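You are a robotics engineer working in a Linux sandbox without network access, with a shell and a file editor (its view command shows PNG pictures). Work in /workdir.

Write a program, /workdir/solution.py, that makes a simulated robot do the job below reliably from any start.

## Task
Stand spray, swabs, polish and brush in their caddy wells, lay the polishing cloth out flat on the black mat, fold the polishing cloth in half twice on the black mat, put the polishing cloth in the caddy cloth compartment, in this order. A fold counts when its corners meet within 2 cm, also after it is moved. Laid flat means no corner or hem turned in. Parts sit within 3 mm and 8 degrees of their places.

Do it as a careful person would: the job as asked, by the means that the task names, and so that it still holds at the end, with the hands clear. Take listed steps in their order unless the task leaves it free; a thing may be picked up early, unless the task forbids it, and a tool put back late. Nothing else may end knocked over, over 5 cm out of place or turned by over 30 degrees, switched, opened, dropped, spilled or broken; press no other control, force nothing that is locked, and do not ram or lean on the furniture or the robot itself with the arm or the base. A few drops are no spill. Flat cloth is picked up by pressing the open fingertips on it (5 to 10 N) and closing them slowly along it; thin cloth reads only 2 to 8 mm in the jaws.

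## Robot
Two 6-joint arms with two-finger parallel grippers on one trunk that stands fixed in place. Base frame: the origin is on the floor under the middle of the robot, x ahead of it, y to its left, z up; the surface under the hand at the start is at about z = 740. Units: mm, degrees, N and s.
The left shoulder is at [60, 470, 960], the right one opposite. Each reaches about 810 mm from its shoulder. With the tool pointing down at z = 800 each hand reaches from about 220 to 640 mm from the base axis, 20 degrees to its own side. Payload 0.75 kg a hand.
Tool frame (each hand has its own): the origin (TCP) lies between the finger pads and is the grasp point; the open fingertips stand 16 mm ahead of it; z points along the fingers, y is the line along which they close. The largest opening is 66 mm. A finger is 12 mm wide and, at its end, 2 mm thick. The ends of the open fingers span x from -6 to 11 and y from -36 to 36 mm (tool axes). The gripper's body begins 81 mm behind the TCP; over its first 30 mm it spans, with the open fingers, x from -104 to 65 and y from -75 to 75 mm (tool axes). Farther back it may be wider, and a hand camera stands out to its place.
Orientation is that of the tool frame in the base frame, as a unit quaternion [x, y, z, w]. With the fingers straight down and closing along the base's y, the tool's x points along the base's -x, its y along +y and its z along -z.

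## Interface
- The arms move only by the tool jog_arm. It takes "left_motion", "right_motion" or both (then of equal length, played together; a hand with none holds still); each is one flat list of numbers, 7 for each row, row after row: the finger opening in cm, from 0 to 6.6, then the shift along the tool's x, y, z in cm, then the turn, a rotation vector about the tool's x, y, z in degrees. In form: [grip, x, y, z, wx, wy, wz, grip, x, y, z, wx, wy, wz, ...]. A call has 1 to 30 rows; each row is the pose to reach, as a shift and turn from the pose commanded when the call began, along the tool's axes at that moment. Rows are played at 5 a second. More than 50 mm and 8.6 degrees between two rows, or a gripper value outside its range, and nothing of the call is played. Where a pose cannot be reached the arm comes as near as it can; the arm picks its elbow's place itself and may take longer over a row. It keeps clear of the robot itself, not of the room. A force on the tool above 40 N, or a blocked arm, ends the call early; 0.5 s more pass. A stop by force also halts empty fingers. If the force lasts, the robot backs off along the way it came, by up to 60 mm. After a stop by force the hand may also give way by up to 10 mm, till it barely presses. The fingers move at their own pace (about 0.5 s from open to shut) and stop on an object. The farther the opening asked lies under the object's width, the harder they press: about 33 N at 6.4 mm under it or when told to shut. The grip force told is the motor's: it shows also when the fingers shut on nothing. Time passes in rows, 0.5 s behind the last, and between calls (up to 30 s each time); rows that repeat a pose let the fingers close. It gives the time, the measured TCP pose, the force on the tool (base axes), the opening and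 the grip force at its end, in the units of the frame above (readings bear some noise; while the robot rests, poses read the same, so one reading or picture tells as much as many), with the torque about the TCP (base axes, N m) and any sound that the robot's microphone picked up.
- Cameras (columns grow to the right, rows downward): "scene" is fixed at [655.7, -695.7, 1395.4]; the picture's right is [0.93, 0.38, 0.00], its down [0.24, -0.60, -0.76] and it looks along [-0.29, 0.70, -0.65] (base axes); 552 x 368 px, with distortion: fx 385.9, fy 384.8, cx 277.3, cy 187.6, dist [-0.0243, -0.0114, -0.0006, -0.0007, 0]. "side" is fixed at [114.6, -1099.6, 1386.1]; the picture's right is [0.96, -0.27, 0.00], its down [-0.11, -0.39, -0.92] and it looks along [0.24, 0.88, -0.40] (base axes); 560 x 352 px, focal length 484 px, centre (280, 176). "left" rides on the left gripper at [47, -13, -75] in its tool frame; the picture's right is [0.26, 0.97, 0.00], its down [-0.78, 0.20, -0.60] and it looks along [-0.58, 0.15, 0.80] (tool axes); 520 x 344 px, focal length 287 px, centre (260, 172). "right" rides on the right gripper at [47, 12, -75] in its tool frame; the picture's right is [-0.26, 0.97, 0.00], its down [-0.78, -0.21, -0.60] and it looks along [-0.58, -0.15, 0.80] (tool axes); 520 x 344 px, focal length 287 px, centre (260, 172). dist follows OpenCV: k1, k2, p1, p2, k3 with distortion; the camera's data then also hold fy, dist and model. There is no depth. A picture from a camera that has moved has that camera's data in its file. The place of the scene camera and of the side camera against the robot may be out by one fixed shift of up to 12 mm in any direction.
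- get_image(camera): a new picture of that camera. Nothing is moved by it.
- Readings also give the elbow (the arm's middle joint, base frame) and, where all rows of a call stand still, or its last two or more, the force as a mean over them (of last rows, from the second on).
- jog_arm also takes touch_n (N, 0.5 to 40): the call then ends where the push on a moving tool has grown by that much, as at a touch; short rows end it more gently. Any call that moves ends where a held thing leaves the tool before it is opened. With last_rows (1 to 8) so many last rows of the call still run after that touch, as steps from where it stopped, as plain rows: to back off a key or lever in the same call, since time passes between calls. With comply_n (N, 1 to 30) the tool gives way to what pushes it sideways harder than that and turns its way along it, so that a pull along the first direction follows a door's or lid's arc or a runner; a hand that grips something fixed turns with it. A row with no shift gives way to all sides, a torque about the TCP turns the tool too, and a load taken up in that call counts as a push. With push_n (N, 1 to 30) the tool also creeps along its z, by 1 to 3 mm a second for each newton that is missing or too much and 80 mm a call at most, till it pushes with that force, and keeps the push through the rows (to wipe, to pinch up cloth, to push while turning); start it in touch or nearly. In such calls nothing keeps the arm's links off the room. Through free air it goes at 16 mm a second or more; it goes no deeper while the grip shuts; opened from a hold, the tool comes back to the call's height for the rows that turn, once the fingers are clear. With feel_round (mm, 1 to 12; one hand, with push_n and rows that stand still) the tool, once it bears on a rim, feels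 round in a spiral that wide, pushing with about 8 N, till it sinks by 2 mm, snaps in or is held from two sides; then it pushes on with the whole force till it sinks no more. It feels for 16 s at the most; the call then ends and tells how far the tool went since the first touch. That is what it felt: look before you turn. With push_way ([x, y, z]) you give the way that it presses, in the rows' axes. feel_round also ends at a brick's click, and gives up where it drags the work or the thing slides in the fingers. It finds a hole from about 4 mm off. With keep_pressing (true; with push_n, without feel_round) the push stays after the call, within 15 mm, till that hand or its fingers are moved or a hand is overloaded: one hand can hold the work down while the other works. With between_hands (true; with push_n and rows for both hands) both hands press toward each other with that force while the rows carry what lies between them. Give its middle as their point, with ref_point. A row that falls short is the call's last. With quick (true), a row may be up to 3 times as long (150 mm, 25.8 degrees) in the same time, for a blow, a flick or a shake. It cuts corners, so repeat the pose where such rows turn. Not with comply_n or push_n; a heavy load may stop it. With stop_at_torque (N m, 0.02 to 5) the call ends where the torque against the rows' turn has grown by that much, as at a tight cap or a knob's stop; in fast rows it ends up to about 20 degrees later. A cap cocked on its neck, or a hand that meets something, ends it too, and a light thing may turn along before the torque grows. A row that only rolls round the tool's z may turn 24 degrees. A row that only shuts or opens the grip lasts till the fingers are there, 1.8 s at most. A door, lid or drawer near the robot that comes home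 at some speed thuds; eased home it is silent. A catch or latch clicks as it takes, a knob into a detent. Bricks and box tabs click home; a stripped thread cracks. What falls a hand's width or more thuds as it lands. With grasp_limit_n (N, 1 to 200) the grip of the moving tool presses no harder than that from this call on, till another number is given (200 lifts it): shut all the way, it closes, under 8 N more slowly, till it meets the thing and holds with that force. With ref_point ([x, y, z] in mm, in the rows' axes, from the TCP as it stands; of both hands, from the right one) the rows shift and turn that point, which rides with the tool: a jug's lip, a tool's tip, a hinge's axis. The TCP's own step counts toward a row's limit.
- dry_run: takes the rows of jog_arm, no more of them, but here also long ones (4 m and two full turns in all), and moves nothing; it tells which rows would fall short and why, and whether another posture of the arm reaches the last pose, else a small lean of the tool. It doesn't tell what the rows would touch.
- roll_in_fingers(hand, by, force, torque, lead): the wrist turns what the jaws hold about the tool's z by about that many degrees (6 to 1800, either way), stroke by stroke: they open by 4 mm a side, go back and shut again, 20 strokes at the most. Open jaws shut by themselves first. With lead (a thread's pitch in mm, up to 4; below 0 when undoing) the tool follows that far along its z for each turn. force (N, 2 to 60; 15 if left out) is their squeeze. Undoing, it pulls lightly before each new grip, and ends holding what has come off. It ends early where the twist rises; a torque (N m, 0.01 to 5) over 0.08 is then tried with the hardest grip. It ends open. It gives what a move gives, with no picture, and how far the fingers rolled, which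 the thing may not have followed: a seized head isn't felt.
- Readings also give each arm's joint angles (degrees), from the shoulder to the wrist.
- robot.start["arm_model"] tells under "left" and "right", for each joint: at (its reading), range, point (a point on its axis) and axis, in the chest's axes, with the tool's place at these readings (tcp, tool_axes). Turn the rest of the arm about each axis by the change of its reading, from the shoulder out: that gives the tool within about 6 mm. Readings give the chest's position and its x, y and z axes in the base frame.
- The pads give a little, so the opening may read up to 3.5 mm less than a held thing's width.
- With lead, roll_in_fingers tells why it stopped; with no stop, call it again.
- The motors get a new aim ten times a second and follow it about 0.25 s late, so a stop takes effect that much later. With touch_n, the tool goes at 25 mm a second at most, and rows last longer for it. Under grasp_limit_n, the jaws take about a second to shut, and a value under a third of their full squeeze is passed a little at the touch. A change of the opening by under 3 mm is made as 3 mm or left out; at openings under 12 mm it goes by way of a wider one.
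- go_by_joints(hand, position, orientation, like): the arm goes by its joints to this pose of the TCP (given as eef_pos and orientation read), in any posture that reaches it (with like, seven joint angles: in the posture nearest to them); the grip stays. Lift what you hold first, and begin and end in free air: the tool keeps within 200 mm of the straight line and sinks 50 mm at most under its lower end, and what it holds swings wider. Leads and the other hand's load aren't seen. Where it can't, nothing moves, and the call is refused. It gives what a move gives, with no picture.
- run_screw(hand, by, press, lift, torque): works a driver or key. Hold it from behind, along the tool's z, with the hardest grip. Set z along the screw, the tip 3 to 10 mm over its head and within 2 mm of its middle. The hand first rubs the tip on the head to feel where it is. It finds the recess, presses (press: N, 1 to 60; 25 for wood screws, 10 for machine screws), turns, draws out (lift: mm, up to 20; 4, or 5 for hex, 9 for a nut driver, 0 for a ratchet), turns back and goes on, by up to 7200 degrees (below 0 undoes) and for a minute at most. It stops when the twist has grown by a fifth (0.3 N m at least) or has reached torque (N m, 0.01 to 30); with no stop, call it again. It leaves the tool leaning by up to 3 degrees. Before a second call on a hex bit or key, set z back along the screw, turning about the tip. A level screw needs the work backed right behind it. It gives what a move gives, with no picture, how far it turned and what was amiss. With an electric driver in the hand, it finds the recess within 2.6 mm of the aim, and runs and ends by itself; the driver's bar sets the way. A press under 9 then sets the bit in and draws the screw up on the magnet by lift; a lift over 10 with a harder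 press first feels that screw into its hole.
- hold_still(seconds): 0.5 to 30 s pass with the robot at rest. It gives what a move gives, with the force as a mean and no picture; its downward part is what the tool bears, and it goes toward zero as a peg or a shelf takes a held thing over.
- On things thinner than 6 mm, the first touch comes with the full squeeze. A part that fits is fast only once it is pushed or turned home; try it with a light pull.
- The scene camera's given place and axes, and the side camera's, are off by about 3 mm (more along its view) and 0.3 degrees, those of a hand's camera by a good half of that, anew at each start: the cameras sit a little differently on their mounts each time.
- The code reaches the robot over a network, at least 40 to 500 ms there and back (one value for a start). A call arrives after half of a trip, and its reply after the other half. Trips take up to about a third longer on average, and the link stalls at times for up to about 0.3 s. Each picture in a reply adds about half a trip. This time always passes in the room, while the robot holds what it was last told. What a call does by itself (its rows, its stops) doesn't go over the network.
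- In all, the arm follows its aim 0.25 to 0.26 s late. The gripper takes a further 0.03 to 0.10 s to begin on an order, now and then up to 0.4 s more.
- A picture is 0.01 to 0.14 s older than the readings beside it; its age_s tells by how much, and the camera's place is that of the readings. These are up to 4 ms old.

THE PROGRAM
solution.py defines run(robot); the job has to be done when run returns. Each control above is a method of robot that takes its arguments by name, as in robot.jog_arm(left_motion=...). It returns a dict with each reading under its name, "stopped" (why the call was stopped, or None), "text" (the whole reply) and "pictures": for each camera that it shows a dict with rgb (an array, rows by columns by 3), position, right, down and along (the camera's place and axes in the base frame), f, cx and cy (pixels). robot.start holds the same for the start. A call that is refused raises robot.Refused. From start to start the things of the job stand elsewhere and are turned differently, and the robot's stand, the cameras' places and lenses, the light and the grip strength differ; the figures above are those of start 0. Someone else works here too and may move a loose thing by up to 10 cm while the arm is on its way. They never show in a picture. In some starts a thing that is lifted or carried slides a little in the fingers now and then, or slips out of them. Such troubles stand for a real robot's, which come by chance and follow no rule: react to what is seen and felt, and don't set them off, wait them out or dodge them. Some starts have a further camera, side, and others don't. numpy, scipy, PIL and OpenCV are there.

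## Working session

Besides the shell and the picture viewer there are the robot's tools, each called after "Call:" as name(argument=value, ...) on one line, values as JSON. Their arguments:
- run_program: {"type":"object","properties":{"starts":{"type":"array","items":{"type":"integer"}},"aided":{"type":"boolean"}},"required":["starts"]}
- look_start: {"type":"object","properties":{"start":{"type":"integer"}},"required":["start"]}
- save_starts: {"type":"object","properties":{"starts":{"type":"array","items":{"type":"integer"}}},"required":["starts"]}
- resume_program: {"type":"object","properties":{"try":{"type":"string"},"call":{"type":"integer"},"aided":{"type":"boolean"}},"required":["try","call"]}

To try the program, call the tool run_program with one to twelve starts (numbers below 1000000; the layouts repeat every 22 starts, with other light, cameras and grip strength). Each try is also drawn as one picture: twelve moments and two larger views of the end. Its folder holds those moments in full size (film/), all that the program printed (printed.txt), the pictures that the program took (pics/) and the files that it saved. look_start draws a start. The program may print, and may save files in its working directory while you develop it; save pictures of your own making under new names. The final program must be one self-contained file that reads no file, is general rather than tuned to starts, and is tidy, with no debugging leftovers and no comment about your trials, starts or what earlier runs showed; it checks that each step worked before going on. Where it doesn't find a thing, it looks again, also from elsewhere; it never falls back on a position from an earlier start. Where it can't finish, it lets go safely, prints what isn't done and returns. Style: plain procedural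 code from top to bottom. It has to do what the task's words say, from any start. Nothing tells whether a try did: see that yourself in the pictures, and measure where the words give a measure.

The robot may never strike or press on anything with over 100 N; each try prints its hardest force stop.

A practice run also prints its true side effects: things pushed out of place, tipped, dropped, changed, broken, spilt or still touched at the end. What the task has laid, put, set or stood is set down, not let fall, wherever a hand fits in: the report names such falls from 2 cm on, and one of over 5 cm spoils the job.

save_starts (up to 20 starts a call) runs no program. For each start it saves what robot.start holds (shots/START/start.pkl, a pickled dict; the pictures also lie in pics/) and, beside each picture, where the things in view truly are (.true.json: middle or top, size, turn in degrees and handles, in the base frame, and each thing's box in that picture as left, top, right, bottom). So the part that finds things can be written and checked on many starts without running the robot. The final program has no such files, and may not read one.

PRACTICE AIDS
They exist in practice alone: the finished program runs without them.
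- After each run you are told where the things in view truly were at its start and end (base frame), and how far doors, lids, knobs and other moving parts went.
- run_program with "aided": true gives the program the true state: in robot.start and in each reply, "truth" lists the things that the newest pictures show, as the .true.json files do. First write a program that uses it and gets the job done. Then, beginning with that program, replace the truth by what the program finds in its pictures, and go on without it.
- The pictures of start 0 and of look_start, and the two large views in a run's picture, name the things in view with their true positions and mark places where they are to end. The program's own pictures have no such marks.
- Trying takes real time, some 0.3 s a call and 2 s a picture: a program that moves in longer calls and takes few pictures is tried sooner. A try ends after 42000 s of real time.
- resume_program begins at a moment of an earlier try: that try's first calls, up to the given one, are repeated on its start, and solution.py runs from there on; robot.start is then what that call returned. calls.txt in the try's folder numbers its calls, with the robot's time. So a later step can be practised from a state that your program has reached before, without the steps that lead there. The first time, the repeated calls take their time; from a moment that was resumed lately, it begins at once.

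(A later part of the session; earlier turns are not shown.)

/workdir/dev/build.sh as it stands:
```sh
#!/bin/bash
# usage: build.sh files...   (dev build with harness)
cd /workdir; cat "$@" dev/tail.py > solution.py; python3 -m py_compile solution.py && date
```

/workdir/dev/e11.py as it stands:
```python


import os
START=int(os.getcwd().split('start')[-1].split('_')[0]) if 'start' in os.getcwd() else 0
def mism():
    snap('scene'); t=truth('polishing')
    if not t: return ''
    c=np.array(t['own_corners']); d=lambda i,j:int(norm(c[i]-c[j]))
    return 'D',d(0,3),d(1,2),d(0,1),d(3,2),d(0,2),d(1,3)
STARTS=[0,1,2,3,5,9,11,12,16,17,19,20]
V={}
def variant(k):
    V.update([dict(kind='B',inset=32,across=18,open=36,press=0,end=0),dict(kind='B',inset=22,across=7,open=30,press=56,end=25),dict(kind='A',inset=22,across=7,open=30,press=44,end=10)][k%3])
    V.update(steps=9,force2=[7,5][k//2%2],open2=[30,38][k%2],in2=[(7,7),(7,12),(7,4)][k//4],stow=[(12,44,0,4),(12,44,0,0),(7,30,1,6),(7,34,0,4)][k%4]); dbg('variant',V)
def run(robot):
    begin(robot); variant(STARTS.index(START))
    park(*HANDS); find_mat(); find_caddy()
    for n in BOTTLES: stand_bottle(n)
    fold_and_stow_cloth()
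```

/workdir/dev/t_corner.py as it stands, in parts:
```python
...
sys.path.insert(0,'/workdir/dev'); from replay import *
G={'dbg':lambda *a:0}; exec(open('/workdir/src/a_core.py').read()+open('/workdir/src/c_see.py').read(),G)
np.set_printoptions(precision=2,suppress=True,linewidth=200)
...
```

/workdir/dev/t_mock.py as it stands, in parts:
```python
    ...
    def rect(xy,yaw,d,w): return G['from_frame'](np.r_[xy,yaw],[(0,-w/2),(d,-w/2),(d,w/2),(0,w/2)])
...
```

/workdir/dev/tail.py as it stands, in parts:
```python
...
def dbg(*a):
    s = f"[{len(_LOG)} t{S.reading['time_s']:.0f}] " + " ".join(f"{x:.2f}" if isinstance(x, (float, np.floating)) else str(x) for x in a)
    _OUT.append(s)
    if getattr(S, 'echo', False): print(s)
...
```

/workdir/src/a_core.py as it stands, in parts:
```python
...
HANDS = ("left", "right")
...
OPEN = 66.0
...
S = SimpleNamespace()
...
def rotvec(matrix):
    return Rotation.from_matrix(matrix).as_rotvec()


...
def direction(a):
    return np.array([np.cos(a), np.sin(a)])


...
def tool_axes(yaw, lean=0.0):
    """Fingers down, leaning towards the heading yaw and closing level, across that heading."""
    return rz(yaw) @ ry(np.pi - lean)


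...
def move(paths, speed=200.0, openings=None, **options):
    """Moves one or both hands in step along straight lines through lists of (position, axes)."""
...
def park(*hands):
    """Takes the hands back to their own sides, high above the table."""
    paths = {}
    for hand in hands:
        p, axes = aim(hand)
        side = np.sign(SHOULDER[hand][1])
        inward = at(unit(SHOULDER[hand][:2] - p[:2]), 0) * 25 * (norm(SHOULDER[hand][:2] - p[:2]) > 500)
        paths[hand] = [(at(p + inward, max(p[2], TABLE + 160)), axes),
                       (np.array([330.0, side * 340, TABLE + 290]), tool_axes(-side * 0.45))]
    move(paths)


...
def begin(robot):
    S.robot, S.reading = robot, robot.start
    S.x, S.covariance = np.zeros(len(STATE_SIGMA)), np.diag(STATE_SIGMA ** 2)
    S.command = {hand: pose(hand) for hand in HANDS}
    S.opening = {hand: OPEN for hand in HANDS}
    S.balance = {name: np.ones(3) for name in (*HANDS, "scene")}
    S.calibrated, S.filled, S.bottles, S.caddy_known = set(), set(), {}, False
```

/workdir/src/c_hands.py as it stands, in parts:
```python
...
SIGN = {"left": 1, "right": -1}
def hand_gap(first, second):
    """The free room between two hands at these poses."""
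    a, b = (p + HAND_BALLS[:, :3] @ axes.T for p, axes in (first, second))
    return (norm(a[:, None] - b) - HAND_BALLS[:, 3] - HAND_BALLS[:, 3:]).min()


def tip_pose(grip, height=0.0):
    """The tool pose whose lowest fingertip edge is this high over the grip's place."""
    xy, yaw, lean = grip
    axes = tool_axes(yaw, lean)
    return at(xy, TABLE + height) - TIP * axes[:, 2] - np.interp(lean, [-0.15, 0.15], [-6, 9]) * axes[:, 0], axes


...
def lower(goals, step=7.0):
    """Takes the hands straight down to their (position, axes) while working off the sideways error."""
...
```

```bash
cd /workdir && cat >> dev/t_mock.py <<'EOF'
if os.environ.get('SHOW'):
    W['poly']=rect(G['on_mat'](25,15),S.x[32],297,297); cl=G['see_cloth'](); print(cl.share,len(cl.unseen),len(cl.views))
    cv2.imwrite('view/a.png',np.hstack([(v.rgb*(0.5+0.5*v.free[...,None]))[::2,::2,::-1] for v in cl.views[:4]]))
EOF
SHOW=1 python3 dev/t_mock.py 5 | tail -1
```

```text
0.6619080785570667 464 12[ WARN:0@13.794] global loadsave.cpp:1063 imwrite_ Unsupported depth image for selected encoder is fallbacked to CV_8U.
```

View /workdir/view/a.png

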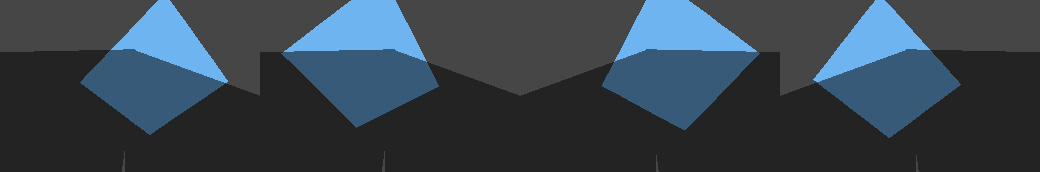

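```bash
cd /workdir && python3 - <<'EOF'
p='src/a_core.py'; s=open(p).read()
s=s.replace('''    """Takes the hands back to their own sides, high above the table."""''','''    """Takes the empty hands back to their own sides, high above the table, and opens them."""''')
s=s.replace('''tool_axes(-side * 0.45))]
    move(paths)''','''tool_axes(-side * 0.45))]
    move(paths, openings={hand: OPEN for hand in hands})''')
open(p,'w').write(s)
EOF
dev/build.sh src/a_core.py src/b_bottles.py src/c_see.py src/c_hands.py src/d_cloth.py dev/e11.py; python3 dev/t_mock.py 0 2 3 5 12 16 2>&1 | sed 's/array//g;s/[][() ]\+/ /g' | cut -c1-160 | head -70
```

```text
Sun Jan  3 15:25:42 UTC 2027
== 0
 pull
 laid 340 {'left': 322., 25. , -64., 4. , 'right': 456., -192. , 134., 0. }
 draw raw_flat 74.44 {'left': -14., 134. , 74.3, -2.8 , 'right': -14., -134. , 74.4, -4.7 }
 laid 195 {'left': 446., 82. , -93., 0. , 'right': 431., -200. , 87., 0. }
 call 133 'left d360.0 q -60 20 100 40 -20 -20 ', 'right d420.0 q 60 20 100 -40 40 -180 ', 'right d440.0 q 60 20 80 -40 40 160 ' 1509, 1479, 1448, 1432, 1263, 1
 laid 195 {'left': 345., -16. , -33., 28. , 'right': 459., -90. , -33., 0. }
 call 134 'left d360.0 q -60 20 100 0 -20 20 ' 1509, 1479, 1448, 1433, 1272, 1179, 228, 204 
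 call 137 'left d340.0 q -60 20 100 80 -20 -60 ', 'left d340.0 q -60 20 100 -20 0 40 ', 'left d340.0 q -60 20 120 -20 0 40 ' 1509, 1479, 1448, 1433, 1274, 228, 
 call 138 'right d400.0 q 60 0 100 -40 40 160 ', 'right d420.0 q 60 0 100 -40 40 -180 ' 1509, 1471, 271, 228, 204 
 laid 152 {'left': 308., -11. , -93., 0. }
 t 279 calls 174 cpu 4
== 2
 pull
 laid 340 {'left': 338., -7. , 5., 0. , 'right': 413., -250. , 24., 0. }
 draw raw_flat 74.78 {'left': -62. , 133.8 , 74.2, -6.7 , 'right': -14. , -133.8 , 74.5, -9.2 }
 laid 195 {'left': 471., 37. , -96., 8. , 'right': 442., -245. , 84., 0. }
 call 144 'right d440.0 q 60 20 80 -40 40 -180 ', 'right d440.0 q 40 20 80 -40 40 160 ' 1509, 1479, 1448, 1432, 1263, 1246, 228, 204 
 laid 195 {'left': 365., -54. , -36., 28. , 'right': 475., -134. , -36., 0. }
 call 149 'right d400.0 q 60 0 100 -40 40 160 ', 'right d420.0 q 60 20 80 -40 40 -180 ' 1509, 1471, 271, 228, 204 
 laid 152 {'left': 327., -15. , -6., 0. }
 t 298 calls 185 cpu 4
== 3
 call 27 'right d340.0 q 40 20 120 -60 20 -180 ', 'right d340.0 q 40 20 100 -40 20 160 ' 1509, 1488, 1402, 1347, 1263, 1246, 228, 204 
 laid 340 {'left': 465., -98. , -51., 36. , 'right': 650., -121. , 33., 32. }
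 call 33 'right d320.0 q 60 0 120 -40 40 -180 ', 'right d320.0 q 60 0 120 -60 20 -180 ', 'right d340.0 q 60 0 120 -40 40 160 ' 1509, 1471, 271, 228, 204 
 draw aw_flat 74.05 {'left': -14. , 134.3 , 73.8, 7.2 , 'right': -14. , -134.3 , 73.8, 5.8 }
 laid 195 {'left': 443., 121. , -85., 0. , 'right': 468., -161. , 95., 0. }
 call 106 'right d380.0 q 60 20 100 -60 20 -180 ', 'right d400.0 q 60 20 100 -40 20 160 ' 1509, 1479, 1448, 1432, 1263, 1246, 228, 204 
 laid 195 {'left': 360., -25. , -25., 28. , 'right': 483., -81. , -25., 0. }
 call 111 'right d380.0 q 60 0 100 -60 40 -180 ', 'right d380.0 q 60 0 100 -40 40 160 ' 1509, 1471, 271, 228, 204 
 laid 152 {'left': 319., -36. , -85., 0. }
 t 239 calls 146 cpu 3
== 5
 pull
 laid 340 {'left': 255., 32. , -78., 0. , 'right': 337., -234. , 118., 0. }
 draw raw_flat 44.72 {'left': -14. , 134.1 , 44.3, -0.8 , 'right': -14. , -134.1 , 45.1, -2.5 }
 laid 195 {'left': 422., 115. , -92., 0. , 'right': 411., -168. , 88., 0. }
 call 138 'left d360.0 q -80 20 100 -20 0 20 ', 'left d360.0 q -80 20 100 -80 -20 100 ', 'right d420.0 q 60 20 100 -40 40 -180 ' 1509, 1479, 1448, 1432, 1263, 1
 laid 195 {'left': 321., -19. , -32., 28. , 'right': 432., -88. , -32., 0. }
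 call 139 'left d360.0 q -80 20 100 -60 -20 80 ' 1509, 1479, 1448, 1433, 1272, 1179, 228, 204 
 call 140 'left d360.0 q -80 20 100 -60 -20 60 ' 1509, 1479, 1448, 1433, 1272, 1179, 228, 204 
 call 142 'left d340.0 q -80 20 100 -60 -20 80 ', 'left d340.0 q -80 20 120 40 0 -40 ', 'left d340.0 q -80 20 120 80 0 -60 ' 1509, 1479, 1448, 1433, 1274, 228, 
 call 143 'right d400.0 q 60 0 100 -40 40 -180 ', 'right d400.0 q 60 0 100 -40 40 160 ' 1509, 1471, 271, 228, 204 
 laid 152 {'left': 284., -16. , -92., 0. }
 t 287 calls 178 cpu 4
== 12
 pull
 laid 340 {'left': 326., 21. , -84., 0. , 'right': 401., -243. , 128., 0. }
 draw raw_flat 73.52 {'left': -54. , 134.1 , 73.2, -8. , 'right': -14. , -134.1 , 72.8, -9.8 }
 laid 195 {'left': 449., 36. , -97., 0. , 'right': 414., -245. , 83., 0. }
 call 138 'left d360.0 q -60 20 100 -80 0 120 ', 'right d320.0 q 60 20 120 20 -20 -60 ', 'right d340.0 q 40 20 100 -60 -20 20 ' 1509, 1479, 1448, 1432, 1263, 12
 laid 195 {'left': 341., -53. , -37., 28. , 'right': 447., -131. , 143., 32. }
 call 139 'left d360.0 q -60 20 100 80 -20 -60 ', 'right d320.0 q 60 20 120 20 -20 -60 ' 1509, 1479, 1448, 1433, 1272, 1179, 228, 204 
 call 140 'left d360.0 q -60 20 100 60 -20 -40 ', 'right d320.0 q 60 20 120 20 -20 -60 ' 1509, 1479, 1448, 1433, 1272, 1179, 228, 204 
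 call 142 'left d360.0 q -60 20 100 -100 0 120 ', 'left d360.0 q -60 20 100 -80 0 100 ', 'right d300.0 q 60 20 120 20 -20 -80 ' 1509, 1479, 1448, 1433, 1274, 22
 call 143 'right d300.0 q 60 0 120 -100 0 40 ', 'right d320.0 q 60 0 120 -40 0 0 ' 1509, 1471, 271, 228, 204 
 laid 152 {'left': 304., -13. , -97., 0. }
 t 287 calls 178 cpu 4
== 16
 pull
 laid 340 {'left': 311., 12. , 25., 0. , 'right': 492., -160. , 66., 0. }
 draw raw_flat 73.04 {'left': -14., 134. , 73.1, 4.8 , 'right': -14., -134. , 72.8, 2.8 }
 laid 195 {'left': 454., 106. , -87., 0. , 'right': 469., -177. , 93., 0. }
 call 137 'left d380.0 q -80 20 100 40 0 -40 ', 'right d400.0 q 60 20 100 -60 20 -180 ', 'right d400.0 q 60 20 100 -40 20 160 ' 1509, 1479, 1448, 1432, 1263, 12
 laid 195 {'left': 366., -31. , -27., 28. , 'right': 490., -93. , -27., 0. }
 call 142 'right d380.0 q 60 0 100 -60 40 -180 ', 'right d400.0 q 60 0 100 -40 40 160 ' 1509, 1471, 271, 228, 204 
 laid 152 {'left': 329., -29. , -87., 0. }
 t 282 calls 177 cpu 4
```

```bash
cd /workdir && cat > dev/e12.py <<'EOF'

def run(robot):
    begin(robot); park(*HANDS); a=-0.52; mid=np.array([400.,-30])
    for name,yl,yr in (('motor-cam',a,a),('cam-cam',a+np.pi,a),('motor-motor',a,a+np.pi)):
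        dbg(name)
        for ll in (0,6,12,18,24):
            row=[]
            for lr in (0,6,12,18,24):
                g={'left':(mid-67*direction(a),yl,np.radians(ll if yl==a else -ll)),'right':(mid+67*direction(a),yr,np.radians(-lr if yr==a else lr))}
                m={}
                for h in HANDS:
                    p0,a0=S.command[h]; m[h+'_motion']=[]
                    for far in (60,0):
                        p,ax=tip_pose((g[h][0]-SIGN[h]*far*direction(a),*g[h][1:]),40)
                        m[h+'_motion']+=[float(v) for v in (3.0,*(a0.T@(p-p0)/10),*np.degrees(rotvec(a0.T@ax)))]
                t=robot.dry_run(**m)['text']
                if (ll,lr) in ((0,0),(24,24)): dbg('   ',t[:260])
                row.append(f"{hand_gap(*map(tip_pose,g.values())):4.0f}{'X' if 'short' in t and 'no row' not in t.lower() else ' '}")
            dbg(ll,' '.join(row))
EOF
dev/build.sh src/a_core.py src/b_bottles.py src/c_see.py src/c_hands.py dev/e12.py
```

```text
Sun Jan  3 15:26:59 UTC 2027
```

Call:
run_program(starts=[0], aided=true)

```text
start 0: the program ran to its end; ended at 26 s after 76 calls; force stops 0; side effects: none; picture: runs/018_start0/film.png
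truly, at the start (base frame, mm): spray bottle middle [293.0, 143.0, 791.0], turned 93.0 degrees; swab tube middle [340.0, 249.0, 781.0], turned -36.0 degrees; polish bottle middle [308.0, 427.0, 777.0], turned 44.0 degrees; lens brush middle [363.0, 410.0, 780.0], turned -122.0 degrees; polishing cloth middle [544.0, -66.0, 756.0], its own corners [[564.0, 45.0, 741.0], [556.0, -48.0, 741.0], [621.0, -171.0, 745.0], [433.0, -35.0, 741.0]], 31% lying open; black mat top [479.0, -76.0, 740.0], turned -93.0 degrees; caddy cloth compartment top [495.0, 229.0, 744.0], turned -93.0 degrees; disc care caddy middle [497.0, 269.0, 753.0], turned -93.0 degrees
truly, at the end (base frame, mm): spray bottle middle [293.0, 143.0, 791.0], turned 93.0 degrees; swab tube middle [340.0, 249.0, 781.0], turned -36.0 degrees; polish bottle middle [308.0, 427.0, 777.0], turned 44.0 degrees; lens brush middle [363.0, 410.0, 780.0], turned -122.0 degrees; polishing cloth middle [544.0, -66.0, 756.0], its own corners [[564.0, 45.0, 741.0], [556.0, -48.0, 741.0], [621.0, -171.0, 745.0], [433.0, -35.0, 741.0]], 31% lying open; black mat top [479.0, -76.0, 740.0], turned -93.0 degrees; caddy cloth compartment top [495.0, 229.0, 744.0], turned -93.0 degrees; disc care caddy middle [497.0, 269.0, 753.0], turned -93.0 degrees
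```

```bash
cd /workdir && cut -c1-300 runs/018_start0/dbg.txt | head -50
```

```text
[1 t2] motor-cam
[1 t2]     every row is in reach
[1 t2] 0  -30   -31   -28   -19X   -9X
[1 t2] 6  -18   -19   -16    -8X    2X
[1 t2] 12   -6    -6    -2     7X   17X
[1 t2] 18    8     9    14    23X   33X
[1 t2]     right hand would fall short: row 1, 2 (row 1: joint 2 at its end (1 is at the shoulder); short by 25.0 mm and 4.0 degrees; another posture of the arm reaches the last pose)
[1 t2] 24   22    24    30    39X   49X
[1 t2] cam-cam
[1 t2]     left hand would fall short: row 1, 2 (row 1: joint 6 at its end (1 is at the shoulder); short by 72.0 mm and 33.0 degrees; another posture of the arm reaches the last pose)
[1 t2] 0   -1X    5X   14X   26X   38X
[1 t2] 6    5X   10X   19X   31X   43X
[1 t2] 12   14X   19X   28X   40X   52X
[1 t2] 18   26X   31X   40X   51X   63X
[1 t2]     left hand would fall short: row 1, 2 (row 1: joint 6 at its end (1 is at the shoulder); short by 84.0 mm and 39.0 degrees; another posture of the arm reaches the last pose)
right hand would fall short: row 1, 2 (row 1: joint 2 at its end (1 is at the shoulder)
[1 t2] 24   38X   43X   52X   63X   75X
[1 t2] motor-motor
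[1 t2]     left hand would fall short: row 2 (row 2: the arm would meet the other arm; short by 5.0 mm and 0.0 degrees; another posture of the arm reaches the last pose)
[1 t2] 0  -39X  -46   -50X  -46X  -34X
[1 t2] 6  -46   -56   -61   -47X  -32X
[1 t2] 12  -50   -61   -55   -39X  -23X
[1 t2] 18  -46   -47   -39   -24X   -8X
[1 t2]     right hand would fall short: row 1, 2 (row 1: joint 2 at its end (1 is at the shoulder); short by 18.0 mm and 6.0 degrees; another posture of the arm reaches the last pose)
[1 t2] 24  -34   -32   -23    -8X    8X
real 36
```

```bash
cd /workdir && wc -l src/*.py dev/e11.py dev/tail.py dev/build.sh
```

```text
  585 src/a_core.py
  368 src/b_bottles.py
  201 src/c_hands.py
  131 src/c_see.py
  205 src/d_cloth.py
   19 dev/e11.py
   44 dev/tail.py
    3 dev/build.sh
 1556 total
```

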